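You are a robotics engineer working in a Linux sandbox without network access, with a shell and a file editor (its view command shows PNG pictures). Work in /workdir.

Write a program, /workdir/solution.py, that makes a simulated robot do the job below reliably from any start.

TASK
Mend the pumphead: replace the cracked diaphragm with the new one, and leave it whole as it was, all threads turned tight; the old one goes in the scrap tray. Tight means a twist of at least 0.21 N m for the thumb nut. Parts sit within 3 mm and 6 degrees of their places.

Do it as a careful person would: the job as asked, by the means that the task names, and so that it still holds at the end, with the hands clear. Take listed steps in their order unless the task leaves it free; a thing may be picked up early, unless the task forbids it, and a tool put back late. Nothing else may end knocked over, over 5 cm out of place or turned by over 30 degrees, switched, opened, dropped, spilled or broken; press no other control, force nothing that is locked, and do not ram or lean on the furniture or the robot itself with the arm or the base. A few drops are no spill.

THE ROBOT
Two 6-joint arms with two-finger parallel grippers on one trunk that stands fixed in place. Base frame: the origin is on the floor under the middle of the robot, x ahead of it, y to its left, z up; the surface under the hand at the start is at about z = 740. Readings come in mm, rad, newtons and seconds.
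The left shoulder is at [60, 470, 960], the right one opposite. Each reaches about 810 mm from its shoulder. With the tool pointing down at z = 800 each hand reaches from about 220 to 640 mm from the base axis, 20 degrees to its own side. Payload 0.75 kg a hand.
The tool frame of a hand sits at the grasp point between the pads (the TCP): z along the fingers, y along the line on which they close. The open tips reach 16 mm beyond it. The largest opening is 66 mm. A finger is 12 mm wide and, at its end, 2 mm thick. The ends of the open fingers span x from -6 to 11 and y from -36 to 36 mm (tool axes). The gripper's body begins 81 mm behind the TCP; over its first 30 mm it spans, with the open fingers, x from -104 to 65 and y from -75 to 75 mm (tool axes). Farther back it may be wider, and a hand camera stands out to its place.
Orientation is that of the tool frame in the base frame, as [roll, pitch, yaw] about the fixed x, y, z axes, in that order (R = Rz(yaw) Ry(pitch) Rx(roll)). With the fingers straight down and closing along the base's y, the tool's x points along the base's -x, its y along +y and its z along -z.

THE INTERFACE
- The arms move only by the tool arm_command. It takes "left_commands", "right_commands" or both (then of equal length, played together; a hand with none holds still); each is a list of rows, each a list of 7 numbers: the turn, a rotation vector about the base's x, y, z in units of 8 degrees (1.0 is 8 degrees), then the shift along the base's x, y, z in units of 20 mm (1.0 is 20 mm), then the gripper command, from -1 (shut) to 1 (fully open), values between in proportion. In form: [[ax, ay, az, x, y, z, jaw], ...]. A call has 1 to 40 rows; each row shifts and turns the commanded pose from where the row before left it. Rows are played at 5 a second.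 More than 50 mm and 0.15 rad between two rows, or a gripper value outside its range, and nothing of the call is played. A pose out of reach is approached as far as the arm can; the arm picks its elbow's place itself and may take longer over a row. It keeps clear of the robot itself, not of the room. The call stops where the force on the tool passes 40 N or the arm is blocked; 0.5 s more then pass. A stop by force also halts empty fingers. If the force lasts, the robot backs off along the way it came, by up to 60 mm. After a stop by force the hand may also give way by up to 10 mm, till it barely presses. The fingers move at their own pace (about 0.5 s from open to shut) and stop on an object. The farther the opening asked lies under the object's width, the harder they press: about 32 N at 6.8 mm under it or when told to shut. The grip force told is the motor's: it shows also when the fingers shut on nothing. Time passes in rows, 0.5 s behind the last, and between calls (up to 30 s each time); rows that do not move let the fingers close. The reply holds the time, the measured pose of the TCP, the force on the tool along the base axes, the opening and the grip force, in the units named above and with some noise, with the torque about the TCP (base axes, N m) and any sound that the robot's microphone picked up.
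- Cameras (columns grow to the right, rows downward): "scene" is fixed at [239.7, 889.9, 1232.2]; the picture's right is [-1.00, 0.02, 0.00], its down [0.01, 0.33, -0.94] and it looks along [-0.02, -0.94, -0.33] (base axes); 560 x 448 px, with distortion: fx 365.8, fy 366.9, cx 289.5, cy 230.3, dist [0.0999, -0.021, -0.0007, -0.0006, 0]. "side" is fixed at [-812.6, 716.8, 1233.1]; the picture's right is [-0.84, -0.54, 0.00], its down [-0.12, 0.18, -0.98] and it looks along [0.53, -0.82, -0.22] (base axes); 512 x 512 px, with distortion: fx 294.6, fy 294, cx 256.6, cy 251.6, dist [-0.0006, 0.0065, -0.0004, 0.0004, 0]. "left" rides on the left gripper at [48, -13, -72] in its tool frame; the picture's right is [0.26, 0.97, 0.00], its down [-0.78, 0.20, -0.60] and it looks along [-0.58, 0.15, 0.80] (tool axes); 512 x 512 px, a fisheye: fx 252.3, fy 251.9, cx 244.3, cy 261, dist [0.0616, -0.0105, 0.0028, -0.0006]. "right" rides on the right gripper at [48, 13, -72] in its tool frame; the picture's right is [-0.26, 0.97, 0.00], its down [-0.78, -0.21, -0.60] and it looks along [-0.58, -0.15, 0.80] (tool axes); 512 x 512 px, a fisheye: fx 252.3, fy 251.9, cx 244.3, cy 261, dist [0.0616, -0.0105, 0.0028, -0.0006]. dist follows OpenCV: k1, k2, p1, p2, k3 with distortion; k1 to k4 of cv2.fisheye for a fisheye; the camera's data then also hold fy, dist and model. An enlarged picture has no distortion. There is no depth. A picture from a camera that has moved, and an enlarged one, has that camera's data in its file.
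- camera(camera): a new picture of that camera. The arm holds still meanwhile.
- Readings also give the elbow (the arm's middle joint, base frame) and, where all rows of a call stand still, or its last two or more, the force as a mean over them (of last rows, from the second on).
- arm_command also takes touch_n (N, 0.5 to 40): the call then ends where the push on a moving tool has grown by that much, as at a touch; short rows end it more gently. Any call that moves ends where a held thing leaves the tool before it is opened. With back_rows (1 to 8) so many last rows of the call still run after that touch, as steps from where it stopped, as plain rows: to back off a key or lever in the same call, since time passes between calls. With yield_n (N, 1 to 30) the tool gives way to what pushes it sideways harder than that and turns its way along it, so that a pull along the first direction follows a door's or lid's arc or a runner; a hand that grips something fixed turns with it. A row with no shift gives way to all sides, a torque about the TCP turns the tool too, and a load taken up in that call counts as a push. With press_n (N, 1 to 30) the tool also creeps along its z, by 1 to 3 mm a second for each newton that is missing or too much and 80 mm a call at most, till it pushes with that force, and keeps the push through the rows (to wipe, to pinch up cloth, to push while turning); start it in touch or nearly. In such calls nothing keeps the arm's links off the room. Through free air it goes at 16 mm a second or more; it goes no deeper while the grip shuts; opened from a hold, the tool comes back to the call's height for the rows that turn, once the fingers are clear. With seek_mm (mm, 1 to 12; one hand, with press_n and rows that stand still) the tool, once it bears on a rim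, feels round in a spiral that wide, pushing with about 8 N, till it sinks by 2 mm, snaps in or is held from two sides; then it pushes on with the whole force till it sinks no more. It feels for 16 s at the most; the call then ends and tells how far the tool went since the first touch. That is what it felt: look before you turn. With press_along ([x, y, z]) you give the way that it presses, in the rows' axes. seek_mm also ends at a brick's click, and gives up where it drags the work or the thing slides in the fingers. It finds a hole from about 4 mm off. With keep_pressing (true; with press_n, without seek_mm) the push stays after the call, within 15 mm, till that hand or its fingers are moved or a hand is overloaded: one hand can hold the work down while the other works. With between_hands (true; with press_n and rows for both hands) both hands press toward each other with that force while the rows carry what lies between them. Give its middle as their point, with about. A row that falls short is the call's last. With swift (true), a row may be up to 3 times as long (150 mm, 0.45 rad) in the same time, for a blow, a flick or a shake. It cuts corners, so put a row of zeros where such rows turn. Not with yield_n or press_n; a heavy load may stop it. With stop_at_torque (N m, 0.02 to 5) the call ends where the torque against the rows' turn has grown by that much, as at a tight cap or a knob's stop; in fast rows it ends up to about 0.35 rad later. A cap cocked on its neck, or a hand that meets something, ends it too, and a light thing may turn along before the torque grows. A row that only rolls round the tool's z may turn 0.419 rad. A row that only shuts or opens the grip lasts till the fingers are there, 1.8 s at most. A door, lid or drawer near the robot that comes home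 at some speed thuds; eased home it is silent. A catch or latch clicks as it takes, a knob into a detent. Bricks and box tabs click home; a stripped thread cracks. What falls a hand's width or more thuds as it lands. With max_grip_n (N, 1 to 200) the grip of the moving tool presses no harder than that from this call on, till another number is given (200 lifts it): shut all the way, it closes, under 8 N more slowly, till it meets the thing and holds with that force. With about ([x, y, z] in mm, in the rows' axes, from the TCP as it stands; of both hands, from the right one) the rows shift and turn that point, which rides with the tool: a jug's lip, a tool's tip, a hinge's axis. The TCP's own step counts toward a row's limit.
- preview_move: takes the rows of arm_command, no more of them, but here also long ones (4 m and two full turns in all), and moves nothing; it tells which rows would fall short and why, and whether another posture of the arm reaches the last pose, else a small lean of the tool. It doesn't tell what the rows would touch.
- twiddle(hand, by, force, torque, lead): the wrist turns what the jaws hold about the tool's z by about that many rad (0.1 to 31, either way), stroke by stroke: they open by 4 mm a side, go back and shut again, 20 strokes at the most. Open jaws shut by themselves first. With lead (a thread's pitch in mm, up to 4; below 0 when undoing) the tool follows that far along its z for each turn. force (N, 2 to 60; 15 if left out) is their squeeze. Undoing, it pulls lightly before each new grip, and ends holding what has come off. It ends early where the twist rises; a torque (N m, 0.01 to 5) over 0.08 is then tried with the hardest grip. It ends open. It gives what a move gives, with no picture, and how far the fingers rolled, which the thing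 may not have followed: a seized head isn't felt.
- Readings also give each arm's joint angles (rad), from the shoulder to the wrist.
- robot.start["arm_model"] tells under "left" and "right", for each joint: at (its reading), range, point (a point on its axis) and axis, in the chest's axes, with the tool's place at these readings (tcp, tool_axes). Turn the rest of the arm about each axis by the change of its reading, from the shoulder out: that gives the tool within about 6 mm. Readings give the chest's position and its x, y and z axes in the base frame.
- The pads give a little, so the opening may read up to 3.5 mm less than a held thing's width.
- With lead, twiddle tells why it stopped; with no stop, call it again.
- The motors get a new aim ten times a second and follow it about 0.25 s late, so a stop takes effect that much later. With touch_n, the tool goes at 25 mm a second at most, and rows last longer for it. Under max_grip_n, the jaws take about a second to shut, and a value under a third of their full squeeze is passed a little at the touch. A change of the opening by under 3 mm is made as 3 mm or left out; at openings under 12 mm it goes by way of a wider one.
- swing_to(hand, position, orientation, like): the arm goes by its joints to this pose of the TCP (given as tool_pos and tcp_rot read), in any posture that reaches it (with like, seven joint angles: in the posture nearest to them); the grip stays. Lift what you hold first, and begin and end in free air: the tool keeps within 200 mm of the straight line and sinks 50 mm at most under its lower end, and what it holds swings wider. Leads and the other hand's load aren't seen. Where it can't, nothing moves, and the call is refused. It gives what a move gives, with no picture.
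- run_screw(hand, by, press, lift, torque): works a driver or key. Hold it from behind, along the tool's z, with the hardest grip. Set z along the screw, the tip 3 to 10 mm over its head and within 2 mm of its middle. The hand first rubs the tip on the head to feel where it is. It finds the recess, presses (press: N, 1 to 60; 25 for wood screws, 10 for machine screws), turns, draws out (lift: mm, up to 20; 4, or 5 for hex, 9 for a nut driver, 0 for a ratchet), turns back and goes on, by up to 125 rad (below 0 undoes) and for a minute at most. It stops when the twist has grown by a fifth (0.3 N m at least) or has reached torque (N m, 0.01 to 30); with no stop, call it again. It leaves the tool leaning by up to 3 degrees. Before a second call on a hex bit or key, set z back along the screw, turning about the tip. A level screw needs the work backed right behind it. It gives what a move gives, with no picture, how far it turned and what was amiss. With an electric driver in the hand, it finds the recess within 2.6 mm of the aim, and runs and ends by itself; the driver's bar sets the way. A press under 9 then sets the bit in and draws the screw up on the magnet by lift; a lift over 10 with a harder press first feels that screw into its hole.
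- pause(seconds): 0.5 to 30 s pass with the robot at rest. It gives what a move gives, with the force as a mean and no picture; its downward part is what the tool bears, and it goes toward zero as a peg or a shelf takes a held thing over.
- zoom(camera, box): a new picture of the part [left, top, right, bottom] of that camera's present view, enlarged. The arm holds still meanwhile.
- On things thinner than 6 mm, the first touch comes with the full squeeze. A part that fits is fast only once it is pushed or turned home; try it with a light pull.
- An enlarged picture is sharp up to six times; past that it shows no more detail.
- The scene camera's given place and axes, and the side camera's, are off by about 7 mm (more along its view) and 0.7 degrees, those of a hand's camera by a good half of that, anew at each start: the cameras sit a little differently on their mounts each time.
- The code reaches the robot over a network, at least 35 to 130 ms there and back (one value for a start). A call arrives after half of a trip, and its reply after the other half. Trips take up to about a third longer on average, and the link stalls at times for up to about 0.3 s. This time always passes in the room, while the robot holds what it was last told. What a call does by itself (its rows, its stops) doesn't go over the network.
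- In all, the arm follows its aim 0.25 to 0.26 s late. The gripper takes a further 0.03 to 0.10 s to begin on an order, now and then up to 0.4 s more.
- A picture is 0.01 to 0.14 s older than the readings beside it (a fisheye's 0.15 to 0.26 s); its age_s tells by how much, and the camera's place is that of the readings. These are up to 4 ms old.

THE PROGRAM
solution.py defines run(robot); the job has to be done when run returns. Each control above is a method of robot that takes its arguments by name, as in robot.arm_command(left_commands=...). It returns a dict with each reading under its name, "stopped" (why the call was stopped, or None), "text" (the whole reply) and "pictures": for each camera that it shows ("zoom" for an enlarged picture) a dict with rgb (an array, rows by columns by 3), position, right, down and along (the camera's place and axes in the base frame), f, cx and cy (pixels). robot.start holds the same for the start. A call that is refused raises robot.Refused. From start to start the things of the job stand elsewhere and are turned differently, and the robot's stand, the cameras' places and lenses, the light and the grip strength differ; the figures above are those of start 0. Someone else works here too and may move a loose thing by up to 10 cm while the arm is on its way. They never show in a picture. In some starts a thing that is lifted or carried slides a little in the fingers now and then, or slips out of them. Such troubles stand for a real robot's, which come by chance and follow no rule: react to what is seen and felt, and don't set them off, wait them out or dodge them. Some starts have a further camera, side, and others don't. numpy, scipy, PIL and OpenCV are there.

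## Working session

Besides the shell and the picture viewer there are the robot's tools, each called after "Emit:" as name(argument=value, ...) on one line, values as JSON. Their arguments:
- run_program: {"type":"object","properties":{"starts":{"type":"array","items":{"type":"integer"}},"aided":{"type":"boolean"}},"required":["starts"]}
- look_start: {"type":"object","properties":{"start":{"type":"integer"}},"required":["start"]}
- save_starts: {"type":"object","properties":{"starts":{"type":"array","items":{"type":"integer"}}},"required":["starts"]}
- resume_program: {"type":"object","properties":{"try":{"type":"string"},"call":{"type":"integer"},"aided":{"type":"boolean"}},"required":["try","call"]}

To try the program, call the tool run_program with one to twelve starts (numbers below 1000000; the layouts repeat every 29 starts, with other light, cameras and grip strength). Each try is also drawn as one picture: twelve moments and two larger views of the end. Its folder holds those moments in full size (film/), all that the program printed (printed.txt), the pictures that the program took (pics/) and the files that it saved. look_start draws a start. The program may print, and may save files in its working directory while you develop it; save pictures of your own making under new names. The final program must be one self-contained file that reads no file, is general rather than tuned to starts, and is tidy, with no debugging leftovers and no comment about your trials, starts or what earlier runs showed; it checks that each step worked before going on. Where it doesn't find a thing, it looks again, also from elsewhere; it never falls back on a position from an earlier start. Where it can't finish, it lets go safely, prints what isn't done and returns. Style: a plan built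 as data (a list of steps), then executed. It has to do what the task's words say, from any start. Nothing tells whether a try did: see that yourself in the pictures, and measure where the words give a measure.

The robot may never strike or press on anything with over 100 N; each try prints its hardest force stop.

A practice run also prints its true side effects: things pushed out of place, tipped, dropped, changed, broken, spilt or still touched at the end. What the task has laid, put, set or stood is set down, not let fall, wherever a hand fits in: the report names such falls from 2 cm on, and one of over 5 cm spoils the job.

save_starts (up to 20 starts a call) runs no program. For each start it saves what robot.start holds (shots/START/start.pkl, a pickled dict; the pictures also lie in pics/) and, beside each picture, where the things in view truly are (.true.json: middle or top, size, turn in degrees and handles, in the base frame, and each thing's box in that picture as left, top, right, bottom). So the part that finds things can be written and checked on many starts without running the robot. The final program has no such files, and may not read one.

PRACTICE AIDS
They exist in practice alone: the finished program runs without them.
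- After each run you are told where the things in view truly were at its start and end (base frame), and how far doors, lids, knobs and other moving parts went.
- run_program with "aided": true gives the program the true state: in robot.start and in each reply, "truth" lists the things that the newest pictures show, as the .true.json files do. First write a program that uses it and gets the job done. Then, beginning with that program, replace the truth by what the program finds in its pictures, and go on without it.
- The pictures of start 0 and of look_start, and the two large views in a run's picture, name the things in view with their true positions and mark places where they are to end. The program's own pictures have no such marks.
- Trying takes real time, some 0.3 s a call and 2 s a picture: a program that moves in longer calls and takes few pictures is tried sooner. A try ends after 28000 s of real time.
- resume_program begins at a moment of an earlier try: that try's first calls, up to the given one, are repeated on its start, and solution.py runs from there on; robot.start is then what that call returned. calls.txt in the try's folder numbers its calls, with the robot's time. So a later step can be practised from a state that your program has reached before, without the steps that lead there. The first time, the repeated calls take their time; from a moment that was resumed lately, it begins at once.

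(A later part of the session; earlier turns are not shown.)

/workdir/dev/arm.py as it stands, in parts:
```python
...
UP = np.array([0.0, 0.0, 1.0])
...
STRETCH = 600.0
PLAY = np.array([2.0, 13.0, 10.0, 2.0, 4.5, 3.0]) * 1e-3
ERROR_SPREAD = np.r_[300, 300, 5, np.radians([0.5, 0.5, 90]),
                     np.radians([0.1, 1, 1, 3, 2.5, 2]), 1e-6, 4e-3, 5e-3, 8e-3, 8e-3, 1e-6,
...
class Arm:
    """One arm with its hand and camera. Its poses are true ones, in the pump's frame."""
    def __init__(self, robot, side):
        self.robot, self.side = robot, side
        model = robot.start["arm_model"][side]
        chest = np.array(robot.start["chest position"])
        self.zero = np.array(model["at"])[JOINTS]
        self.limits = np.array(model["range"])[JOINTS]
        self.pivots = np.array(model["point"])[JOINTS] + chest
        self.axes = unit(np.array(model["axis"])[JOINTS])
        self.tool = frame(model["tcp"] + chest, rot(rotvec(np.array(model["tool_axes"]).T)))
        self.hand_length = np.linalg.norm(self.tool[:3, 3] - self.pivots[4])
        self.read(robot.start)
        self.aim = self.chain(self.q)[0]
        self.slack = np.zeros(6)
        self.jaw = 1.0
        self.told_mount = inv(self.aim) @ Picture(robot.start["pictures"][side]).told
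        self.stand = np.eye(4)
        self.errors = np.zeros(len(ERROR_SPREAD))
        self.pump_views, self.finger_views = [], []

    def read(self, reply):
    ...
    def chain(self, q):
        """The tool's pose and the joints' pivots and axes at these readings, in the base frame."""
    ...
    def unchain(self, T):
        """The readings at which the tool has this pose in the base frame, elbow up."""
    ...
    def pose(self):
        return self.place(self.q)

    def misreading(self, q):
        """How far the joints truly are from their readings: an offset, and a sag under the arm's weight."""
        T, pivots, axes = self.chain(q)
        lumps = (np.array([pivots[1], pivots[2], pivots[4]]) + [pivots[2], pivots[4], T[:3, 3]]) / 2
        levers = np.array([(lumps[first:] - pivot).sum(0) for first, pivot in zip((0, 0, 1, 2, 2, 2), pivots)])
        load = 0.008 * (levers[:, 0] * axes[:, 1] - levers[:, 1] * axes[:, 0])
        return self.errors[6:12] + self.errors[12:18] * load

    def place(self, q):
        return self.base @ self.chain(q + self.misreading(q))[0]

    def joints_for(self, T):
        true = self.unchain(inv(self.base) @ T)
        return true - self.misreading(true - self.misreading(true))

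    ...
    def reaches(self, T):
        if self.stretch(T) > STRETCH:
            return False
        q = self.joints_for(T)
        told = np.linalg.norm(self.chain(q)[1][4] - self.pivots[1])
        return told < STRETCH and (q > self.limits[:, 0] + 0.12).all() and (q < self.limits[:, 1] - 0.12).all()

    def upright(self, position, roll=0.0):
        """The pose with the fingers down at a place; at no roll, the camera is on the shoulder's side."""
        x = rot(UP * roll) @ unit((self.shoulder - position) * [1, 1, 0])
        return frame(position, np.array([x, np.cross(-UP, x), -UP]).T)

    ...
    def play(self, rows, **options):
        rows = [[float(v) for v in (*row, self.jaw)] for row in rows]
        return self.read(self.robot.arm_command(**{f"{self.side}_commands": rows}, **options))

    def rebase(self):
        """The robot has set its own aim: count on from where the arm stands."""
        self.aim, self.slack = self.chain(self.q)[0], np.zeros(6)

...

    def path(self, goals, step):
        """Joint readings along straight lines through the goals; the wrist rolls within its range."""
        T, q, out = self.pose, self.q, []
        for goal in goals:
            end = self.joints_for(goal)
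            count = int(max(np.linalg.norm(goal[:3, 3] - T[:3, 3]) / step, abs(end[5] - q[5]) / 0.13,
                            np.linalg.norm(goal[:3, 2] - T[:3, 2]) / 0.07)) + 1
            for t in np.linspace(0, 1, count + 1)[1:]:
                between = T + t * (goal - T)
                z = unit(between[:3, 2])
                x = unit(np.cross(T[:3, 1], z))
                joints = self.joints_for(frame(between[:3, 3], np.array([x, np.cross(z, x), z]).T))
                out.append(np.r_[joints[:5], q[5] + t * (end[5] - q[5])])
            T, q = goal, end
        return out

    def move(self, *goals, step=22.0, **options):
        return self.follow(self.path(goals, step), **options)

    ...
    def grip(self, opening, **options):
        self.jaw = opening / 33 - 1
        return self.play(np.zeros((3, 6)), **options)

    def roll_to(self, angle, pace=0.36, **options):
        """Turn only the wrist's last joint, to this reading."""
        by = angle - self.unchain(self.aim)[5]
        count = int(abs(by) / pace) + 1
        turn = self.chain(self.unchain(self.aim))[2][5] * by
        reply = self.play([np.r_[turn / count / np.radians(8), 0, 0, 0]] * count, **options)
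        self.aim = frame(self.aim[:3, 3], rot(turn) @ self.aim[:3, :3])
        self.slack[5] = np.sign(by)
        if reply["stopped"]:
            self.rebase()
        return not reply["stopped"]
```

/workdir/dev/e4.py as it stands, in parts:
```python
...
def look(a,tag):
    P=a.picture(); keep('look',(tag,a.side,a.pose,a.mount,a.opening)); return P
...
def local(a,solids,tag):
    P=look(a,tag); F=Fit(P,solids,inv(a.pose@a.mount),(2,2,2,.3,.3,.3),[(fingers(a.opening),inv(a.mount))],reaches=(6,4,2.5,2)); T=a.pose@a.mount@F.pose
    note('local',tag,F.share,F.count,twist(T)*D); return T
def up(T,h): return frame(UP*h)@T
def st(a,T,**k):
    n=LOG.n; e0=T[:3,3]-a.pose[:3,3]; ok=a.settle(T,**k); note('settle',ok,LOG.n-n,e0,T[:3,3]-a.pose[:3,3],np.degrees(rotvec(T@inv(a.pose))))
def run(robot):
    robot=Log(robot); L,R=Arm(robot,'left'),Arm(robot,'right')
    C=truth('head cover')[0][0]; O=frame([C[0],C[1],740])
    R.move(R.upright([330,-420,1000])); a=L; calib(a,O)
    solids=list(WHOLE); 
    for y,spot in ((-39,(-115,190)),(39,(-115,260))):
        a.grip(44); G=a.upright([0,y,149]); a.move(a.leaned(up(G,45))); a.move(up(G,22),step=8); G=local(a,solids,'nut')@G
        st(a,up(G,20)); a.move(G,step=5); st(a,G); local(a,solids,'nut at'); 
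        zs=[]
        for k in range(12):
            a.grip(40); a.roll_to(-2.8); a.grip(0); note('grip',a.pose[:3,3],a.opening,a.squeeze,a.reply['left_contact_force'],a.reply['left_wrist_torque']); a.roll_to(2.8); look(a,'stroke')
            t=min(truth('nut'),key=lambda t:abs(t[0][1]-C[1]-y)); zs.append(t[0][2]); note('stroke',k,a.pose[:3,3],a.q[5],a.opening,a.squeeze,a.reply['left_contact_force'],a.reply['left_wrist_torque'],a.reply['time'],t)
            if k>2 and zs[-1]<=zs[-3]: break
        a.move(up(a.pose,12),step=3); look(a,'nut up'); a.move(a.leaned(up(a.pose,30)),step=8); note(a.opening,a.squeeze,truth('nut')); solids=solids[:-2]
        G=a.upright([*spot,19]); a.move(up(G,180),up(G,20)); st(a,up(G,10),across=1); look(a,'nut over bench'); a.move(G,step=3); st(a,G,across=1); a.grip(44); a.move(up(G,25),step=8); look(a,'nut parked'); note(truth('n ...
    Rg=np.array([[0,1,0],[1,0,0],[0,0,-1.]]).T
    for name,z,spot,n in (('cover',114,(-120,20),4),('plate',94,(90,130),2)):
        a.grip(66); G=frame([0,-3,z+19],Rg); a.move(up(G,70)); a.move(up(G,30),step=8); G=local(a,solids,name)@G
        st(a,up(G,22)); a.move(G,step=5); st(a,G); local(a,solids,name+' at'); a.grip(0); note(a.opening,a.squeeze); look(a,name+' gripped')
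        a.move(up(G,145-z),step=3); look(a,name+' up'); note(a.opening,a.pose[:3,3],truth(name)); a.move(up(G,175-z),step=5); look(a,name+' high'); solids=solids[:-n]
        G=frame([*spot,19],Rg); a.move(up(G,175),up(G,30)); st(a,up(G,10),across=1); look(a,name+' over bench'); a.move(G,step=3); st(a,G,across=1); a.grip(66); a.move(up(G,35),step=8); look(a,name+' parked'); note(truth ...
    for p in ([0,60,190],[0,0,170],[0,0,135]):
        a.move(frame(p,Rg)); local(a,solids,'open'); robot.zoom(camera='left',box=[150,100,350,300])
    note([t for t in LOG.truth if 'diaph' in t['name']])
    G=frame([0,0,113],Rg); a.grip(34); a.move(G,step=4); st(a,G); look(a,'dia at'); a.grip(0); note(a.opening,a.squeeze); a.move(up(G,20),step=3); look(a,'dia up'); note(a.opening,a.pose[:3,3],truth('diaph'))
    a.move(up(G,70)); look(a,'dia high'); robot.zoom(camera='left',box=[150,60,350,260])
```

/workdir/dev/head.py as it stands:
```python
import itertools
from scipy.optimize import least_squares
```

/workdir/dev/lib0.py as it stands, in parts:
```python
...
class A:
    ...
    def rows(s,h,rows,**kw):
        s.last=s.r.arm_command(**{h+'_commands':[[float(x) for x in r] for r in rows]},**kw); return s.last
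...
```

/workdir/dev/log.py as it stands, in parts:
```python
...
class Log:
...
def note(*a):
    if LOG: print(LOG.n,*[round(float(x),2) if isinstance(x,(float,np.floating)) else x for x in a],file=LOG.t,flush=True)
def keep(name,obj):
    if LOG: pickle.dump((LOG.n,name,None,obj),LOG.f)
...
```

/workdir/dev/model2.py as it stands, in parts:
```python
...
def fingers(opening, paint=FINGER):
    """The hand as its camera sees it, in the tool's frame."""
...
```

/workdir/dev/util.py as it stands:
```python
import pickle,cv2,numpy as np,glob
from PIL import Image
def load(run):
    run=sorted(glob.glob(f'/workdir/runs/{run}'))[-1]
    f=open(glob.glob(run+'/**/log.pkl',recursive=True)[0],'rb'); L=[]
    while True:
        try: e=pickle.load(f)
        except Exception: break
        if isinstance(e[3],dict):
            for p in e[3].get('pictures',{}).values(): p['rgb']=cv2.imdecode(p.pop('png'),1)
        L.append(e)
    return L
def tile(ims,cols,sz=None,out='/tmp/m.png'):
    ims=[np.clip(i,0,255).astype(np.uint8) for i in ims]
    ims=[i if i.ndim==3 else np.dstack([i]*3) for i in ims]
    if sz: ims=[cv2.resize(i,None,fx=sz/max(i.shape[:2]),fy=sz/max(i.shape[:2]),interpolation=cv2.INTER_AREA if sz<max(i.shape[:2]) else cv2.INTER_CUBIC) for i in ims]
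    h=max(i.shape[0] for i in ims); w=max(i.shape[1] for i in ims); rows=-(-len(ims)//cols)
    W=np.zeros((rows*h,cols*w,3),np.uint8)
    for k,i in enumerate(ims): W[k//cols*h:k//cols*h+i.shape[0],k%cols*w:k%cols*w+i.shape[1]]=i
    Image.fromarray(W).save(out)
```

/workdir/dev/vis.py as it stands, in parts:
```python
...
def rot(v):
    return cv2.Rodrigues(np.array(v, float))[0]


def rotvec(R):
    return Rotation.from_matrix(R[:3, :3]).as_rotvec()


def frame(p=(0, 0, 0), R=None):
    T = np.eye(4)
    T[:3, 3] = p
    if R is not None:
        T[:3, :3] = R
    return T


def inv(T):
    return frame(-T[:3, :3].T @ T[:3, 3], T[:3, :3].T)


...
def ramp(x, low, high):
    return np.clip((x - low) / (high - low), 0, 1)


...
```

```bash
cd /workdir; cat runs/010_start2/notes.txt | cut -c1-230 | head -90
```

```text
1 roll 0 1.4 [317.2, 155.1, 1036.0] lag mm [-0.76  1.16  0.2 ] dq [-6.66  0.47 -1.16 12.86  8.62 -7.83] F [-3.8, 4.5, -2.2] [-0.03, -0.09, 0.0]
2 roll -2.8 3.6 [318.0, 154.6, 1036.3] lag mm [-0.07  0.59  0.5 ] dq [  3.93  20.32 -29.01 -10.25  40.67  11.16] F [-0.4, -0.4, 1.1] [0.01, 0.11, -0.02]
3 roll 0 5.8 [319.4, 152.4, 1031.0] lag mm [ 1.44 -1.54 -4.8 ] dq [ -7.92  20.2  -11.51  15.57   9.36 -14.18] F [5.4, -6.9, 2.3] [0.11, 0.01, 0.02]
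4 roll 2.8 8.0 [317.3, 154.9, 1034.3] lag mm [-0.79  0.93 -1.5 ] dq [  9.22  16.27 -16.71 -19.24  29.81   4.29] F [-3.0, 4.3, -2.6] [-0.07, -0.09, -0.01]
5 roll 0 10.1 [318.8, 152.2, 1031.6] lag mm [ 0.84 -1.74 -4.2 ] dq [ -5.26  17.81 -10.25  13.07   8.27   0.57] F [3.9, -5.8, 1.3] [0.09, 0.04, -0.04]
6 swing 11.4 [377.9, 64.7, 951.9] lag mm [-2.06  4.66 -8.1 ] dq [-2.17  4.63 19.27 -0.59  4.1   0.2 ] F [-5.4, 8.6, -1.8] [0.04, 0.11, -0.01]
7 pause 14.0 [378.6, 63.6, 951.8] lag mm [-1.36  3.56 -8.2 ] dq [-1.91  7.76 14.11 -0.63  3.13 -1.53] F [-4.6, 6.6, -1.4] [0.04, 0.12, -0.02]
8 pause 16.5 [378.8, 63.3, 951.9] lag mm [-1.16  3.26 -8.1 ] dq [-1.86  9.33 11.03 -0.63  4.64 -1.48] F [-4.9, 6.6, -1.1] [0.04, 0.08, 0.01]
9 roll -1.4 17.9 [379.4, 62.8, 951.1] lag mm [-0.59  2.67 -8.9 ] dq [-2.64 12.18  8.72  0.57  3.22  3.81] F [-6.6, 7.4, -3.1] [-0.06, -0.15, -0.03]
10 roll -2.8 19.3 [380.0, 61.7, 951.2] lag mm [-0.08  1.59 -8.8 ] dq [-1.79 11.09 10.18 -0.6  -4.52 10.56] F [2.5, -3.9, 2.5] [0.1, 0.11, 0.03]
11 roll -1.4 20.6 [379.7, 62.1, 951.3] lag mm [-0.29  1.97 -8.7 ] dq [-1.55 12.05  8.23 -1.28  0.07 -3.97] F [-1.4, 2.4, -0.3] [0.08, 0.06, -0.01]
12 roll 0 22.0 [380.4, 61.4, 951.4] lag mm [ 0.44  1.36 -8.6 ] dq [-2.45 13.43  5.44  0.47 -1.86 -8.09] F [2.9, -3.5, 1.6] [0.11, 0.06, 0.0]
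13 roll 1.4 23.3 [379.5, 61.5, 951.5] lag mm [-0.54  1.5  -8.5 ] dq [ -1.33  14.43   3.41   0.8    3.48 -10.76] F [-1.2, 0.6, 0.2] [0.07, -0.06, -0.01]
14 roll 2.8 24.7 [379.3, 61.3, 951.4] lag mm [-0.79  1.23 -8.6 ] dq [ 0.01 12.73  6.69 -1.27 -0.19 -4.09] F [-1.1, 0.8, 0.3] [0.03, -0.04, 0.0]
15 roll 0 26.9 [379.6, 60.7, 950.6] lag mm [-0.36  0.66 -9.4 ] dq [-0.5  13.9   7.28  0.71 -4.19  6.02] F [1.2, -1.8, 1.7] [0.01, 0.01, 0.0]
16 move [0, 0, -20] 28.2 [379.5, 60.9, 936.2] lag mm [-0.46  0.86 -3.8 ] dq [-0.55  5.1   3.88  0.63  0.02  2.94] F [1.3, -1.1, 2.8] [0.11, 0.14, 0.02]
17   pause 29.3 [379.4, 61.0, 935.8] lag mm [-0.56  0.96 -4.2 ] dq [-0.52  5.54  4.45  0.64  0.01  2.97] F [1.8, -1.4, 2.9] [0.12, 0.08, -0.01]
18   pause 30.8 [379.4, 61.2, 935.3] lag mm [-0.56  1.16 -4.7 ] dq [-0.75  5.12  6.87  0.63 -1.99  2.73] F [0.5, -0.9, 2.1] [0.08, 0.12, 0.0]
19   pause 34.4 [379.2, 61.2, 934.5] lag mm [-0.76  1.16 -5.5 ] dq [-0.45  8.39  3.86  0.64  1.75  2.03] F [1.2, -0.3, 1.1] [0.08, 0.04, -0.01]
20   grip 35.7 [378.8, 61.1, 934.3] lag mm [-1.16  1.06 -5.7 ] dq [-0.11  7.78  5.61  1.65  0.61  2.27] F [-2.8, 1.9, 0.2] [-0.05, -0.13, 0.0]
21 move [0, 0, 20] 37.1 [377.8, 62.4, 946.4] lag mm [ -2.16   2.36 -13.6 ] dq [-0.17 15.88 18.08  1.72 -3.96  3.3 ] F [-4.1, 5.1, -3.1] [-0.15, -0.03, 0.01]
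22   pause 38.1 [377.9, 62.3, 946.7] lag mm [ -2.06   2.26 -13.3 ] dq [-0.2  16.4  16.16  1.72 -2.57  3.27] F [-2.2, 4.0, -2.9] [-0.17, -0.06, 0.02]
23   pause 39.7 [378.0, 62.1, 946.9] lag mm [ -1.96   2.06 -13.1 ] dq [-0.12 17.31 13.9   1.72 -1.22  3.36] F [-2.6, 3.7, -1.2] [-0.12, -0.03, 0.02]
24   pause 43.2 [378.2, 61.9, 947.7] lag mm [ -1.76   1.86 -12.3 ] dq [ 0.59 16.53 12.55 -0.27 -1.08  4.15] F [-2.3, 2.4, -1.1] [-0.07, 0.0, -0.03]
25   grip 44.7 [378.1, 62.1, 948.0] lag mm [ -1.86   2.06 -12.  ] dq [ 0.5  15.46 13.42 -0.27 -0.88  4.06] F [-3.4, 4.4, -1.8] [-0.13, -0.06, -0.03]
26 move [20, 0, 0] 46.1 [397.3, 61.1, 953.8] lag mm [-2.66  1.06 -6.2 ] dq [2.16 6.33 9.54 1.16 3.16 5.72] F [-7.0, 8.7, -3.0] [-0.16, -0.05, -0.01]
27   pause 47.1 [397.5, 61.0, 953.9] lag mm [-2.46  0.96 -6.1 ] dq [1.99 7.35 7.39 1.15 4.29 5.56] F [-7.6, 8.9, -1.8] [-0.16, -0.04, 0.0]
28   pause 48.7 [397.6, 60.9, 953.9] lag mm [-2.36  0.86 -6.1 ] dq [1.95 6.06 9.67 1.18 1.3  4.52] F [-5.7, 7.2, -1.9] [-0.09, -0.06, 0.0]
29   pause 52.2 [397.9, 60.5, 953.9] lag mm [-2.06  0.46 -6.1 ] dq [2.   8.56 5.21 1.18 3.26 4.56] F [-5.0, 5.9, -1.9] [-0.07, -0.04, 0.02]
30   grip 53.6 [397.9, 60.5, 953.8] lag mm [-2.06  0.46 -6.2 ] dq [2.   8.57 5.54 1.18 2.93 4.56] F [-0.8, 1.5, 0.4] [0.09, 0.03, 0.03]
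31 move [-20, 0, 0] 54.9 [380.4, 61.2, 940.3] lag mm [  0.44   1.16 -19.7 ] dq [-1.89 38.35 -0.74 -0.35  2.4   0.67] F [7.7, -10.2, 1.2] [0.11, 0.07, 0.0]
32   pause 56.0 [380.3, 61.3, 940.4] lag mm [  0.34   1.26 -19.6 ] dq [-1.86 37.68  0.1  -0.35  2.22  0.7 ] F [8.0, -9.1, 1.0] [0.14, 0.05, -0.02]
33   pause 57.5 [380.2, 61.3, 940.2] lag mm [  0.24   1.26 -19.8 ] dq [-1.71 35.67  4.26 -0.35 -1.93  0.85] F [8.3, -9.7, 0.7] [0.08, 0.09, -0.03]
34   pause 61.1 [380.0, 61.5, 940.7] lag mm [  0.04   1.46 -19.3 ] dq [-1.65 34.23  5.13 -0.34 -1.35  0.92] F [6.8, -8.1, 0.6] [0.13, 0.04, -0.01]
35   grip 62.4 [379.2, 61.4, 941.1] lag mm [ -0.76   1.36 -18.9 ] dq [ 0.09 32.23  7.3  -1.38 -1.53  4.69] F [2.4, -5.3, -1.0] [-0.15, 0.02, 0.01]
36 move [0, 20, 0] 63.8 [378.7, 79.0, 940.6] lag mm [ -1.26  -1.04 -19.4 ] dq [ 3.29 42.7  -7.19 -0.11  6.49  6.87] F [7.5, -9.2, 1.2] [0.06, 0.12, -0.03]
37   pause 64.9 [378.7, 79.1, 940.7] lag mm [ -1.26  -0.94 -19.3 ] dq [ 4.   42.3  -6.84 -2.23  6.51  8.75] F [6.7, -9.7, 1.0] [0.05, 0.15, 0.02]
38   pause 66.4 [378.7, 79.3, 940.8] lag mm [ -1.26  -0.74 -19.2 ] dq [ 3.76 41.62 -5.99 -2.24  6.35  8.51] F [6.8, -7.9, 0.6] [0.13, 0.1, 0.02]
39   pause 70.0 [378.8, 79.7, 941.1] lag mm [ -1.16  -0.34 -18.9 ] dq [ 3.1  38.82 -2.24 -2.23  3.39  7.86] F [5.9, -7.3, 0.8] [0.01, 0.08, -0.01]
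40   grip 71.3 [379.0, 79.9, 941.3] lag mm [ -0.96  -0.14 -18.7 ] dq [ 2.18 38.61 -2.56 -1.31  3.93  5.85] F [5.4, -7.0, -0.6] [0.12, 0.01, -0.01]
41 move [0, -20, 0] 72.7 [379.3, 63.7, 952.0] lag mm [-0.66  3.66 -8.  ] dq [-3.58  6.6  15.4   0.63 -0.01  0.94] F [-6.1, 8.2, -3.1] [-0.08, -0.13, 0.0]
42   pause 73.8 [379.4, 63.5, 952.1] lag mm [-0.56  3.46 -7.9 ] dq [-3.04  6.66 14.95 -0.54 -0.61  1.53] F [-5.1, 7.3, -1.6] [-0.04, -0.12, -0.04]
43   pause 75.3 [379.4, 63.3, 952.2] lag mm [-0.56  3.26 -7.8 ] dq [-2.81  7.33 13.44 -0.54  0.22  1.77] F [-5.0, 6.9, -1.9] [-0.05, -0.12, -0.02]
44   pause 78.9 [379.4, 62.7, 952.5] lag mm [-0.56  2.66 -7.5 ] dq [-2.09  9.36  8.91 -0.52  2.73  2.48] F [-4.1, 5.9, -1.5] [-0.02, -0.12, -0.01]
45   grip 80.2 [379.3, 62.4, 952.5] lag mm [-0.66  2.36 -7.5 ] dq [-1.59 10.14  7.55 -0.51  3.31  2.98] F [-5.2, 6.3, -1.9] [-0.02, -0.09, -0.01]
```

```bash
cd /workdir/dev; cat > t20.py <<'E'
from util import *
L=load('010*')
for e in L:
    if e[0] in list(range(26,36)) and isinstance(e[3],dict):
        r=e[3]; print(e[0],e[1],r['time'],r['left_tool_pos'],r['left_tcp_rot'],r['left_joint angles'],r['left_elbow'],r['right_tcp_rot'],r['right_joint angles'],r['right_elbow'],r['right_tool_pos'])
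print(L[6][3]['text'])
E
python3 t20.py
```

```text
26 arm_command 46.1 [397.3, 61.1, 953.8] [-3.14, -0.019, 2.238] [0.881, 0.675, 0.0, 0.908, 0.0, 1.578, -0.023] [209.0, 289.9, 1157.1] [-3.129, -0.009, -3.137] [0.923, 0.358, 0.0, 1.164, 0.0, 1.637, 0.918] [156.9, -342.0, 1219.9] [335.7, -105.2, 1035.6]
27 pause 47.1 [397.5, 61.0, 953.9] [-3.14, -0.019, 2.238] [0.881, 0.675, 0.0, 0.906, 0.0, 1.58, -0.023] [208.8, 288.9, 1157.0] [-3.129, -0.009, -3.137] [0.923, 0.358, 0.0, 1.164, 0.0, 1.637, 0.918] [156.9, -342.0, 1219.9] [335.7, -105.3, 1035.6]
28 pause 48.7 [397.6, 60.9, 953.9] [-3.14, -0.017, 2.237] [0.881, 0.677, 0.0, 0.904, 0.0, 1.58, -0.023] [208.8, 288.9, 1157.0] [-3.129, -0.009, -3.137] [0.923, 0.358, 0.0, 1.164, 0.0, 1.637, 0.918] [156.9, -342.0, 1219.9] [335.7, -105.3, 1035.6]
29 pause 52.2 [397.9, 60.5, 953.9] [-3.14, -0.017, 2.237] [0.881, 0.677, 0.0, 0.902, 0.0, 1.58, -0.024] [209.0, 288.9, 1156.0] [-3.129, -0.009, -3.137] [0.923, 0.358, 0.0, 1.164, 0.0, 1.637, 0.918] [156.9, -342.0, 1219.9] [335.7, -105.3, 1035.7]
30 arm_command 53.6 [397.9, 60.5, 953.8] [-3.14, -0.017, 2.237] [0.881, 0.677, 0.0, 0.902, 0.0, 1.58, -0.023] [209.0, 288.9, 1156.0] [-3.129, -0.009, -3.137] [0.923, 0.358, 0.0, 1.164, 0.0, 1.637, 0.918] [156.9, -342.0, 1219.9] [335.7, -105.3, 1035.7]
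31 arm_command 54.9 [380.4, 61.2, 940.3] [-3.142, -0.04, 2.237] [0.906, 0.646, 0.0, 1.004, 0.0, 1.532, 0.0] [200.8, 290.0, 1164.0] [-3.129, -0.009, -3.137] [0.923, 0.356, 0.0, 1.164, 0.0, 1.637, 0.918] [156.9, -342.0, 1219.9] [335.7, -105.3, 1035.7]
32 pause 56.0 [380.3, 61.3, 940.4] [-3.142, -0.04, 2.237] [0.906, 0.646, 0.0, 1.004, 0.0, 1.532, 0.0] [201.0, 291.0, 1163.9] [-3.129, -0.009, -3.137] [0.923, 0.356, 0.0, 1.164, 0.0, 1.637, 0.918] [156.9, -342.0, 1219.9] [335.7, -105.3, 1035.7]
33 pause 57.5 [380.2, 61.3, 940.2] [-3.142, -0.038, 2.237] [0.906, 0.646, 0.0, 1.005, 0.0, 1.531, 0.002] [201.0, 291.0, 1163.9] [-3.129, -0.009, -3.137] [0.923, 0.356, 0.0, 1.164, 0.0, 1.637, 0.918] [156.9, -342.0, 1219.9] [335.7, -105.3, 1035.7]
34 pause 61.1 [380.0, 61.5, 940.7] [-3.142, -0.038, 2.237] [0.906, 0.642, 0.0, 1.009, 0.002, 1.529, 0.002] [200.1, 291.1, 1164.0] [-3.129, -0.009, -3.137] [0.923, 0.356, 0.0, 1.164, 0.0, 1.635, 0.918] [156.9, -342.0, 1219.9] [335.8, -105.4, 1035.7]
35 arm_command 62.4 [379.2, 61.4, 941.1] [3.14, -0.038, 2.239] [0.908, 0.642, 0.0, 1.009, -0.002, 1.531, 0.003] [200.1, 290.9, 1165.0] [-3.129, -0.009, -3.137] [0.923, 0.356, 0.0, 1.164, 0.0, 1.635, 0.918] [156.9, -342.0, 1219.9] [335.8, -105.4, 1035.7]
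time: 11.4
left_tool_pos: [377.9, 64.7, 951.9]
left_tcp_rot: [3.141, -0.028, 2.236]
left_contact_force: [-5.4, 8.6, -1.8]
left_wrist_torque: [0.04, 0.11, -0.01]
left_grip_width: 66.0
left_finger_force: 0.1
left_joint angles: [0.906, 0.613, 0.0, 1.023, 0.0, 1.534, -0.002]
left_elbow: [197.0, 296.0, 1171.0]
right_tool_pos: [336.0, -105.8, 1036.3]
right_tcp_rot: [-3.13, -0.012, -3.136]
right_contact_force: [-0.9, -1.3, -0.7]
right_wrist_torque: [-0.06, -0.02, -0.02]
right_grip_width: 66.0
right_finger_force: 0.0
right_joint angles: [0.922, 0.358, 0.0, 1.161, 0.002, 1.642, 0.916]
right_elbow: [156.9, -342.0, 1219.9]
chest position: [0.0, -0.1, 960.1]
chest axes: [[1.0, 0.0, 0.0], [0.0, 1.0, 0.0], [0.0, 0.0, 1.0]]
```

```bash
cd /workdir/dev; cat > e5.py <<'E'
def jmove(a,dq,n):
    q0=a.unchain(a.aim); rows=[]
    for t in np.linspace(0,1,n+1)[1:]:
        T=a.chain(q0+t*dq)[0]; rows.append(np.r_[rotvec(T@inv(a.aim))/np.radians(8),(T[:3,3]-a.aim[:3,3])/20]); a.aim=T
    a.play(rows)
def run(robot):
    robot=Log(robot)
    for side,s in (('left',1),('right',-1)):
        a=Arm(robot,side)
        for r,z in ((300,930),(380,900),(460,900),(540,900),(570,880),(500,1020),(330,1020)):
            T=a.upright([60+r*np.cos(.5),s*(470-r*np.sin(.5)),z]); a.read(robot.swing_to(hand=side,position=list(T[:3,3]),orientation=list(Rotation.from_matrix(T[:3,:3]).as_euler('xyz')))); a.aim=T
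            for sg,n in ((-1,3),(1,3),(-1,8),(1,8)):
                d=sg*np.array([.03,.07,-.07,.03,.03,.03]); jmove(a,d,n); lag=a.q-a.unchain(a.aim)
                keep('lag',(side,a.q,np.sign(d),n,lag)); note(side,r,z,sg,n,lag*1e3,a.reply[side+'_contact_force'])
E
cat log.py head.py vis.py model2.py arm.py e5.py > ../solution.py
```

```text
(no output)
```

Emit:
run_program(starts=[2,32,44], aided=true)

```text
start 2: the program ran to its end; ended at 112 s after 70 calls; force stops 0; side effects: none; picture: runs/011_start2/film.png
truly, at the start (base frame, mm): new diaphragm middle [425.0, 283.0, 752.0], turned -121.0 degrees; valve plate middle [382.0, 20.0, 844.0], turned -90.0 degrees; head cover middle [382.0, 20.0, 862.0], turned -90.0 degrees; thumb nut middle [382.0, 59.0, 878.0], turned -90.0 degrees; thumb nut middle [382.0, -19.0, 878.0], turned -90.0 degrees; scrap tray top [392.0, -215.0, 744.0], turned 90.0 degrees; spare pump middle [382.0, -20.0, 810.0], turned -90.0 degrees; spares block middle [382.0, 190.0, 748.0], turned -90.0 degrees; scrap tray middle [392.0, -215.0, 752.0], turned -90.0 degrees; blue plug middle [403.0, 349.0, 746.0], turned 90.0 degrees; blue lead middle [309.0, 373.0, 743.0]; blue plug middle [403.0, 396.0, 746.0], turned 90.0 degrees; leaflet middle [670.0, -2.0, 873.0], turned -101.0 degrees; cold pack middle [352.0, -390.0, 748.0], turned -95.0 degrees; blue plug middle [403.0, 444.0, 746.0], turned 90.0 degrees; sample case middle [462.0, -390.0, 749.0], turned -86.0 degrees
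truly, at the end (base frame, mm): new diaphragm middle [425.0, 283.0, 752.0], turned -121.0 degrees; valve plate middle [382.0, 20.0, 844.0], turned -90.0 degrees; head cover middle [382.0, 20.0, 862.0], turned -90.0 degrees; thumb nut middle [382.0, 59.0, 878.0], turned -90.0 degrees; thumb nut middle [382.0, -19.0, 878.0], turned -90.0 degrees; scrap tray top [392.0, -215.0, 744.0], turned 90.0 degrees; cold pack middle [352.0, -390.0, 748.0], turned -95.0 degrees; blue plug middle [403.0, 349.0, 746.0], turned 90.0 degrees; blue lead middle [309.0, 373.0, 743.0]; blue plug middle [403.0, 396.0, 746.0], turned 90.0 degrees; scrap tray middle [392.0, -215.0, 752.0], turned -90.0 degrees; spares block middle [382.0, 190.0, 748.0], turned -90.0 degrees; sample case middle [462.0, -390.0, 749.0], turned -86.0 degrees; blue plug middle [403.0, 444.0, 746.0], turned 90.0 degrees; blue lead middle [309.0, 468.0, 743.0]; blue plug middle [403.0, 491.0, 746.0], turned 90.0 degrees
truly, parts that move: brown mailer left inner wall turns from 90 (shut) to 0 (open) degrees: 0 at the start, 0 to 0 on the way, 0 at the end; brown mailer left wall top turns from 90 (shut) to 0 (open) degrees: 0 at the start, 0 to 0 on the way, 0 at the end; brown mailer left outer wall turns from 90 (shut) to 0 (open) degrees: -0 at the start, -0 to -0 on the way, -0 at the end

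start 32: the program ran to its end; ended at 115 s after 70 calls; force stops 0; side effects: none; picture: runs/011_start32/film.png
truly, at the start (base frame, mm): new diaphragm middle [329.0, 176.0, 753.0], turned -49.0 degrees; valve plate middle [432.0, 70.0, 844.0], turned -90.0 degrees; head cover middle [432.0, 70.0, 862.0], turned -90.0 degrees; thumb nut middle [432.0, 109.0, 878.0], turned -90.0 degrees; thumb nut middle [432.0, 31.0, 878.0], turned -90.0 degrees; scrap tray top [442.0, -165.0, 744.0], turned 90.0 degrees; spares block middle [408.0, 190.0, 748.0], turned -80.0 degrees; spare pump middle [432.0, 30.0, 810.0], turned -90.0 degrees; scrap tray middle [442.0, -165.0, 752.0], turned -90.0 degrees; blue lead middle [358.0, 423.0, 743.0]; blue plug middle [453.0, 400.0, 746.0], turned 90.0 degrees; blue plug middle [453.0, 446.0, 746.0], turned 90.0 degrees; cold pack middle [402.0, -340.0, 748.0], turned -95.0 degrees
truly, at the end (base frame, mm): new diaphragm middle [329.0, 176.0, 753.0], turned -49.0 degrees; valve plate middle [432.0, 70.0, 844.0], turned -90.0 degrees; head cover middle [432.0, 70.0, 862.0], turned -90.0 degrees; thumb nut middle [432.0, 109.0, 878.0], turned -90.0 degrees; thumb nut middle [432.0, 31.0, 878.0], turned -90.0 degrees; scrap tray top [442.0, -165.0, 744.0], turned 90.0 degrees; cold pack middle [402.0, -340.0, 748.0], turned -95.0 degrees; blue lead middle [358.0, 423.0, 743.0]; spares block middle [408.0, 190.0, 748.0], turned -80.0 degrees; sample case middle [512.0, -340.0, 749.0], turned -86.0 degrees; brown mailer left inner wall middle [420.0, -456.0, 741.0], turned to 0.0 degrees (shut 90.0, open 0.0); scrap tray middle [442.0, -165.0, 752.0], turned -90.0 degrees; brown mailer left wall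 top middle [420.0, -490.0, 741.0], turned to 0.0 degrees (shut 90.0, open 0.0); blue plug middle [453.0, 495.0, 746.0], turned 90.0 degrees; blue lead middle [358.0, 518.0, 743.0]; brown mailer left front ear middle [331.0, -534.0, 741.0], turned to -0.0 degrees (shut 90.0, open 0.0)
truly, parts that move: brown mailer left inner wall turns from 90 (shut) to 0 (open) degrees: 0 at the start, 0 to 0 on the way, 0 at the end; brown mailer left wall top turns from 90 (shut) to 0 (open) degrees: 0 at the start, 0 to 0 on the way, 0 at the end; brown mailer left front ear turns from 90 (shut) to 0 (open) degrees: -0 at the start, -0 to -0 on the way, -0 at the end; brown mailer left outer wall turns from 90 (shut) to 0 (open) degrees: -0 at the start, -0 to -0 on the way, -0 at the end; brown mailer left back ear turns from 90 (shut) to 0 (open) degrees: 0 at the start, 0 to 0 on the way, 0 at the end

start 44: the program ran to its end; ended at 112 s after 70 calls; force stops 0; side effects: none; picture: runs/011_start44/film.png
truly, at the start (base frame, mm): new diaphragm middle [456.0, 37.0, 752.0], turned -158.0 degrees; valve plate middle [432.0, -80.0, 844.0], turned -90.0 degrees; head cover middle [432.0, -80.0, 862.0], turned -90.0 degrees; thumb nut middle [432.0, -41.0, 878.0], turned -90.0 degrees; thumb nut middle [432.0, -119.0, 878.0], turned -90.0 degrees; scrap tray top [442.0, -315.0, 744.0], turned 90.0 degrees; blue lead middle [359.0, 273.0, 743.0]; spare pump middle [432.0, -120.0, 810.0], turned -90.0 degrees; blue plug middle [453.0, 249.0, 746.0], turned 90.0 degrees; spares block middle [552.0, 69.0, 748.0], turned -76.0 degrees; blue plug middle [453.0, 296.0, 746.0], turned 90.0 degrees; blue plug middle [453.0, 344.0, 746.0], turned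 90.0 degrees; blue lead middle [359.0, 368.0, 743.0]; blue plug middle [453.0, 391.0, 746.0], turned 90.0 degrees; scrap tray middle [442.0, -315.0, 752.0], turned -90.0 degrees
truly, at the end (base frame, mm): new diaphragm middle [456.0, 37.0, 752.0], turned -158.0 degrees; valve plate middle [432.0, -80.0, 844.0], turned -90.0 degrees; head cover middle [432.0, -80.0, 862.0], turned -90.0 degrees; thumb nut middle [432.0, -41.0, 878.0], turned -90.0 degrees; thumb nut middle [432.0, -119.0, 878.0], turned -90.0 degrees; scrap tray top [442.0, -315.0, 744.0], turned 90.0 degrees; blue lead middle [359.0, 273.0, 743.0]; blue lead middle [359.0, 368.0, 743.0]; scrap tray middle [442.0, -315.0, 752.0], turned -90.0 degrees; blue plug middle [453.0, 296.0, 746.0], turned 90.0 degrees; blue plug middle [453.0, 344.0, 746.0], turned 90.0 degrees; blue plug middle [453.0, 249.0, 746.0], turned 90.0 degrees; blue plug middle [453.0, 391.0, 746.0], turned 90.0 degrees; spare pump middle [432.0, -120.0, 810.0], turned -90.0 degrees; blue plug middle [453.0, 438.0, 746.0], turned 90.0 degrees; cold pack middle [402.0, -490.0, 748.0], turned -95.0 degrees
```

```bash
cd /workdir; cat runs/011_start2/notes.txt | cut -c1-230 | head -30
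```

```text
2 left 300 930 -1 3 [ 4.64 23.26 -5.17  2.37  6.08  2.73] [4.5, -3.2, 0.6]
3 left 300 930 1 3 [-4.25  0.3  19.24 -6.33 -5.55 -0.27] [-4.2, 2.3, -1.1]
4 left 300 930 -1 8 [ 0.38 20.87 -2.22  2.47  3.37 -3.52] [5.6, -2.9, 0.5]
5 left 300 930 1 8 [-0.72 -2.84 19.34 -6.28 -4.5   2.24] [-4.6, 2.3, 0.3]
7 left 380 900 -1 3 [ 5.84 25.55 -0.1   1.69  0.72  3.24] [6.6, -3.5, -1.1]
8 left 380 900 1 3 [-1.09  4.4  14.69 -6.42 -6.09  1.19] [-5.5, 3.6, -0.8]
9 left 380 900 -1 8 [ 2.39 26.52 -0.36  6.24  2.05 -2.52] [6.3, -3.7, -1.0]
10 left 380 900 1 8 [-0.23  7.53 11.36 -6.32  0.13  4.97] [-5.9, 3.2, -0.8]
12 left 460 900 -1 3 [ 0.6  35.44 -4.77  5.22  7.61  3.22] [7.6, -3.6, -1.4]
13 left 460 900 1 3 [-3.96  6.21 13.24 -1.77  1.55 -2.11] [-5.8, 3.9, -0.6]
14 left 460 900 -1 8 [-0.72 30.99  0.64  3.12  2.42 -3.18] [7.7, -4.5, -1.1]
15 left 460 900 1 8 [-2.71  6.66 12.12 -5.05  2.2  -3.68] [-6.5, 3.6, 0.2]
17 left 540 900 -1 3 [ 0.19 36.87  0.83  4.63  2.56  1.95] [10.7, -5.6, 0.6]
18 left 540 900 1 3 [  1.54   2.02  25.5   -6.7  -10.52  -0.13] [-7.7, 3.9, -0.1]
19 left 540 900 -1 8 [ 1.19 38.35 -1.14  2.67  1.02  3.33] [10.3, -5.3, -0.8]
20 left 540 900 1 8 [-0.47  2.   22.13 -3.7  -7.14 -2.63] [-9.0, 5.4, -0.7]
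22 left 570 880 -1 3 [-0.55 41.88 -7.28  6.85  8.71  0.91] [13.2, -7.1, -0.8]
23 left 570 880 1 3 [-2.22 10.89  5.12 -3.69  4.98 -3.7 ] [-11.2, 6.2, -0.4]
24 left 570 880 -1 8 [-0.4  34.79 10.86  4.91 -6.43 -0.39] [14.2, -6.5, -0.5]
25 left 570 880 1 8 [-2.6   2.88 23.07 -4.67 -7.96 -2.95] [-12.5, 6.0, -0.9]
27 left 500 1020 -1 3 [ 4.49 36.12  0.3   0.11  0.76  1.64] [11.0, -5.2, 3.0]
28 left 500 1020 1 3 [ 1.77  0.78 24.93 -7.51 -6.67  5.31] [-8.0, 4.1, -2.9]
29 left 500 1020 -1 8 [ 1.42 35.63 -1.3   5.09  4.    1.83] [11.1, -5.3, 2.7]
30 left 500 1020 1 8 [-1.94  6.21 16.17 -4.61 -1.38 -0.15] [-9.7, 4.9, -3.9]
32 left 330 1020 -1 3 [ 4.07 19.65 -0.14  2.16  3.71  4.05] [5.3, -3.3, 1.7]
33 left 330 1020 1 3 [ 4.33  0.38 15.87 -6.64 -0.25  2.45] [-4.2, 2.0, -2.3]
34 left 330 1020 -1 8 [ 2.43 22.62 -2.27  1.03  6.9   6.5 ] [5.9, -4.0, 1.4]
35 left 330 1020 1 8 [-1.99 -1.01 18.1  -6.72 -1.1  -1.84] [-4.7, 2.5, -2.1]
37 right 300 930 -1 3 [ 4.43 21.33 -0.88  2.32  3.81  6.18] [4.4, 1.9, -0.7]
38 right 300 930 1 3 [ 0.7  -1.62 14.57 -1.82 -2.96 -2.78] [-2.8, -2.8, -1.3]
```

```bash
cd /workdir/dev; cat head.py vis.py model2.py arm.py > lib.py; cat > t20.py <<'E'
from util import *
from lib import *
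np.set_printoptions(precision=2,suppress=True,linewidth=200)
class R_: pass
for run in ('011_start2','011_start32','011_start44'):
    L=load(run); r=R_(); r.start=L[0][3]
    for side in ('left','right'):
        a=Arm(r,side); D=[e[3] for e in L if e[1]=='lag' and e[3][0]==side]
        for quant in (None,1.0):
            X=[];Y=[];S=[]
            for _,q,sg,n,lag in D:
                T=a.chain(q-lag)[0]
                if quant: T[:3,3]=np.round(T[:3,3]/quant)*quant
                a.errors[:]=0; a.errors[12:18]=1; X.append(a.misreading(q)); Y.append((q-a.unchain(T))*1e3); S.append(sg)
            X,Y,S=map(np.array,(X,Y,S)); out=[]; RES=[]
            for j in range(6):
                A=np.c_[np.ones(len(X)),-S[:,j]] if j not in(1,2) else np.c_[np.ones(len(X)),X[:,j],-S[:,j],-S[:,j]*X[:,j]]
                c=np.linalg.lstsq(A,Y[:,j],rcond=None)[0]; RES.append(Y[:,j]-A@c); out.append(f'{c} {np.std(RES[-1]):.2f}')
            print(run,side,quant,' | '.join(out))
            if not quant:
                E=np.array([np.r_[a.chain(d[1]+e*1e-3)[0][:3,3]-a.chain(d[1])[0][:3,3],rotvec(a.chain(d[1]+e*1e-3)[0]@inv(a.chain(d[1])[0]))*1e3] for d,e in zip(D,np.array(RES).T)]); print('   cart',E.std(0))
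print(X[:,1:3].min(0),X[:,1:3].max(0)); print(E[:12])
E
python3 t20.py
```

```text
011_start2 left None [0.43 1.45] 2.18 | [2.59 2.23 6.13 1.21] 2.63 | [-15.88   7.17   2.19   2.02] 4.66 | [-1.    4.46] 1.76 | [-0.09  3.07] 4.03 | [0.68 0.76] 2.84
   cart [0.5  0.68 0.6  1.71 2.31 2.48]
011_start2 left 1.0 [0.62 1.53] 2.49 | [3.26 2.19 8.93 0.8 ] 2.87 | [-9.12  5.11 14.63 -1.75] 5.43 | [-1.    4.46] 1.76 | [-0.29  2.52] 4.21 | [0.89 0.85] 3.03
011_start2 right None [-0.03  1.2 ] 1.70 | [2.99 2.26 4.06 1.77] 2.27 | [-20.24   8.12 -16.43   7.65] 3.49 | [0.1  3.13] 2.08 | [0.48 4.92] 3.20 | [0.04 1.95] 3.04
   cart [0.46 0.57 0.65 2.09 2.74 2.  ]
011_start2 right 1.0 [0.04 1.37] 1.64 | [5.09 1.95 4.33 1.74] 2.35 | [-31.09  11.43 -17.79   7.96] 3.62 | [0.09 3.12] 2.07 | [-0.05  4.53] 3.18 | [0.12 2.13] 2.95
011_start32 left None [-0.34  2.26] 1.64 | [1.93 2.37 0.11 2.26] 2.74 | [ -3.14   3.41 -11.54   6.26] 5.01 | [0.51 3.56] 1.77 | [-0.42  5.15] 3.82 | [-0.31  2.31] 2.32
   cart [0.47 0.53 0.61 1.77 1.95 1.83]
011_start32 left 1.0 [-0.42  2.25] 1.81 | [2.66 2.23 1.27 2.1 ] 2.46 | [-10.08   5.65 -16.54   7.65] 4.46 | [0.5  3.56] 1.77 | [-0.98  4.71] 3.80 | [-0.36  2.32] 2.64
011_start32 right None [-0.43  2.73] 1.63 | [-0.2   2.65  2.82  1.62] 2.53 | [ 8.64  0.09 14.37 -1.65] 4.30 | [0.05 3.01] 2.19 | [-0.59  3.49] 3.33 | [-0.75  1.61] 2.72
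   cart [0.53 0.48 0.43 1.78 2.24 2.28]
011_start32 right 1.0 [-0.3  2.8] 1.85 | [0.69 2.53 3.12 1.62] 2.51 | [0.82 2.48 6.57 0.68] 4.29 | [0.04 3.  ] 2.20 | [-1.03  3.27] 3.31 | [-0.6  1.7] 2.91
011_start44 left None [0.08 2.08] 1.81 | [1.33 2.4  3.96 1.41] 2.73 | [-2.46  3.    0.16  2.4 ] 3.98 | [0.36 4.4 ] 2.25 | [0.2  4.71] 3.28 | [0.54 2.34] 3.33
   cart [0.58 0.54 0.62 2.25 2.16 2.36]
011_start44 left 1.0 [0.15 2.31] 1.96 | [3.46 2.09 4.24 1.38] 2.51 | [-12.06   5.92   0.14   2.33] 3.84 | [0.35 4.39] 2.26 | [-0.31  4.34] 3.19 | [0.63 2.58] 3.41
011_start44 right None [-0.07  2.12] 1.88 | [-2.19  3.16  1.19  1.95] 2.71 | [ 30.24  -7.14 -11.3    5.99] 5.09 | [0.82 3.51] 2.39 | [1.37 4.02] 4.09 | [-0.03  2.68] 3.36
   cart [0.65 0.68 0.87 2.38 2.34 2.36]
011_start44 right 1.0 [-0.19  2.24] 1.87 | [-0.59  2.9   1.21  1.96] 2.58 | [ 21.02  -4.27 -14.29   6.8 ] 4.77 | [0.82 3.5 ] 2.39 | [0.82 3.67] 3.97 | [-0.14  2.82] 3.35
[3.51 3.12] [9.01 3.59]
[[ 0.21  0.75 -1.39  2.14 -3.09  2.71]
 [ 0.92  0.63 -0.88 -1.16 -0.5  -2.54]
 [ 0.11 -0.37 -0.61  2.84 -0.31  2.71]
 [ 0.43  0.11 -0.08  3.38  2.   -0.62]
 [ 1.35  1.1   0.79  1.69 -3.9   4.07]
 [-0.5  -0.51 -0.4  -3.7  -4.21 -1.43]
 [-0.82  0.91  0.16  2.43 -1.12  2.07]
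 [-0.11  0.69  0.21 -2.18  1.21 -1.53]
 [ 0.61  0.44  0.44  2.94 -3.51 -1.87]
 [ 0.34  0.4   1.16  3.34  0.21 -3.21]
 [ 0.7   0.56  0.57 -2.48 -2.04  0.15]
 [-0.57 -0.29  0.34  2.36 -2.58  0.81]]
```

```bash
cd /workdir/dev; python3 - <<'E'
s=open('arm.py').read()
s=s.replace("PLAY = np.array([2.0, 13.0, 10.0, 2.0, 4.5, 3.0]) * 1e-3\n","")
a=s.index("    def misreading"); b=s.index("    def place(")
s=s[:a]+'''    def load(self, q):
        """About the torque that the arm's weight puts on each joint."""
        T, pivots, axes = self.chain(q)
        lumps = (np.array([pivots[1], pivots[2], pivots[4]]) + [pivots[2], pivots[4], T[:3, 3]]) / 2
        levers = np.array([(lumps[first:] - pivot).sum(0) for first, pivot in zip((0, 0, 1, 2, 2, 2), pivots)])
        return 0.008 * (levers[:, 0] * axes[:, 1] - levers[:, 1] * axes[:, 0])

    def misreading(self, q):
        """How far the joints truly are from their readings: an offset, and a bend under load."""
        return self.errors[6:12] + self.errors[12:18] * self.load(q)

    def softness(self, q):
        """How far each joint sags from its aim, and the play that friction leaves to either side of that."""
        load = self.load(q)[1]
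        return np.array([[0, 1.5 + 2.45 * load, 7.5, 0, 0, 0], [2.0, 3 + 1.7 * load, 9, 3.5, 4, 2]]) * 1e-3

'''+s[b:]
a=s.index("    def rebase"); b=s.index("    def path(")
s=s[:a]+'''    def swing(self, T):
        """Go to a pose of the base frame by the joints; from then on the robot's aim is known."""
        self.read(self.robot.swing_to(hand=self.side, position=T[:3, 3].tolist(),
                                      orientation=Rotation.from_matrix(T[:3, :3]).as_euler("xyz").tolist()))
        self.aim = T

    def rebase(self):
        """The robot has set its own aim: count on from where the arm stands."""
        self.aim = self.chain(self.q)[0]

    def send(self, aims, **options):
        """Lead the aim through these joint readings; tells whether it got to the end."""
        rows = []
        for aim in aims:
            T = self.chain(aim)[0]
            row = np.r_[rotvec(T @ inv(self.aim)) / np.radians(8), (T[:3, 3] - self.aim[:3, 3]) / 20]
            parts = int(max(np.linalg.norm(row[:3]) / 1.05, np.linalg.norm(row[3:]) / 2.4)) + 1
            rows += [row / parts] * parts
            self.aim = T
        for first in range(0, len(rows), 40):
            reply = self.play(rows[first:first + 40], **options)
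            if reply["stopped"] or "out of reach" in reply["text"]:
                self.rebase()
                return False
        return True

    def follow(self, path, gain=1.0, **options):
        """Go through joint readings, each joint's aim leading by its play, and come to rest in the middle of it."""
        before, aims, way = self.q, [], np.zeros(6)
        for q in path:
            way = np.sign(q - before) * ramp(np.abs(q - before), 1e-4, 4e-4)
            sag, play = self.softness(q)
            aims.append(q - sag + gain * way * (play + np.where(way > 0, *self.lead)))
            before = q
        return self.send(aims + [aims[-1], before - sag + (self.lead[0] - self.lead[1]) / 2], **options)

'''+s[b:]
s=s.replace("self.slack = np.zeros(6)\n        self.jaw","self.lead = np.zeros((2, 6))\n        self.jaw")
a=s.index("                jerk = "); b=s.index("        return False\n\n    def grip")
s=s[:a]+'''                jerk = JERK * np.linalg.norm(A, axis=0)
                choices.append((np.sum((A @ step - error) ** 2) + jerk @ jerk, step))
            step = min(choices, key=lambda c: c[0])[1]
            target = self.q + step
            if not self.follow([target], gain=0.85):
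                break
            self.lead += 0.5 * np.clip(target - self.q, -0.01, 0.01) * np.array([step > 4e-4, -1.0 * (step < -4e-4)])
'''+s[b:]
s=s.replace("        self.slack[5] = np.sign(by)\n","").replace("ERROR_SPREAD = np.r_","JERK = np.array([0.8, 1.5, 2.0, 1.5, 2.0, 2.0]) * 1e-3\nERROR_SPREAD = np.r_")
open('arm.py','w').write(s)
s=open('e4.py').read()
s=s.replace("R.move(R.upright([330,-420,1000])); a=L;","R.swing(R.upright([330,-420,1000])); a=L; a.swing(a.upright(a.pose[:3,3]));")
s=s.replace("a.upright([0,y,149])","a.upright([0,y,152])")
s=s.replace("a.grip(40); a.roll_to(-2.8); a.grip(0);","a.grip(42); a.roll_to(-2.8); note('back',a.pose[:3,3]); H=up(G,min(k,6)*1.1)@frame(R=rot(UP*(a.joints_for(G)[5]-a.q[5]))); st(a,H,across=.8,height=1.5,angle=1); a.grip(0,max_grip_n=200 if k==0 else 15); look(a,'gripped');")
s=s.replace("(2,2,2,.3,.3,.3),[(fingers(a.opening),inv(a.mount))],reaches=(6,4,2.5,2))","(2,2,1,.3,.3,.5),[(fingers(a.opening),inv(a.mount))],reaches=(10,6,4,2.5,2))")
s=s.replace("local(a,solids,name+' at'); a.grip(0);","local(a,solids,name+' at'); a.grip(0,max_grip_n=200);")
open('e4.py','w').write(s)
E
cat log.py head.py vis.py model2.py arm.py e4.py > ../solution.py
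```

```text
(no output)
```

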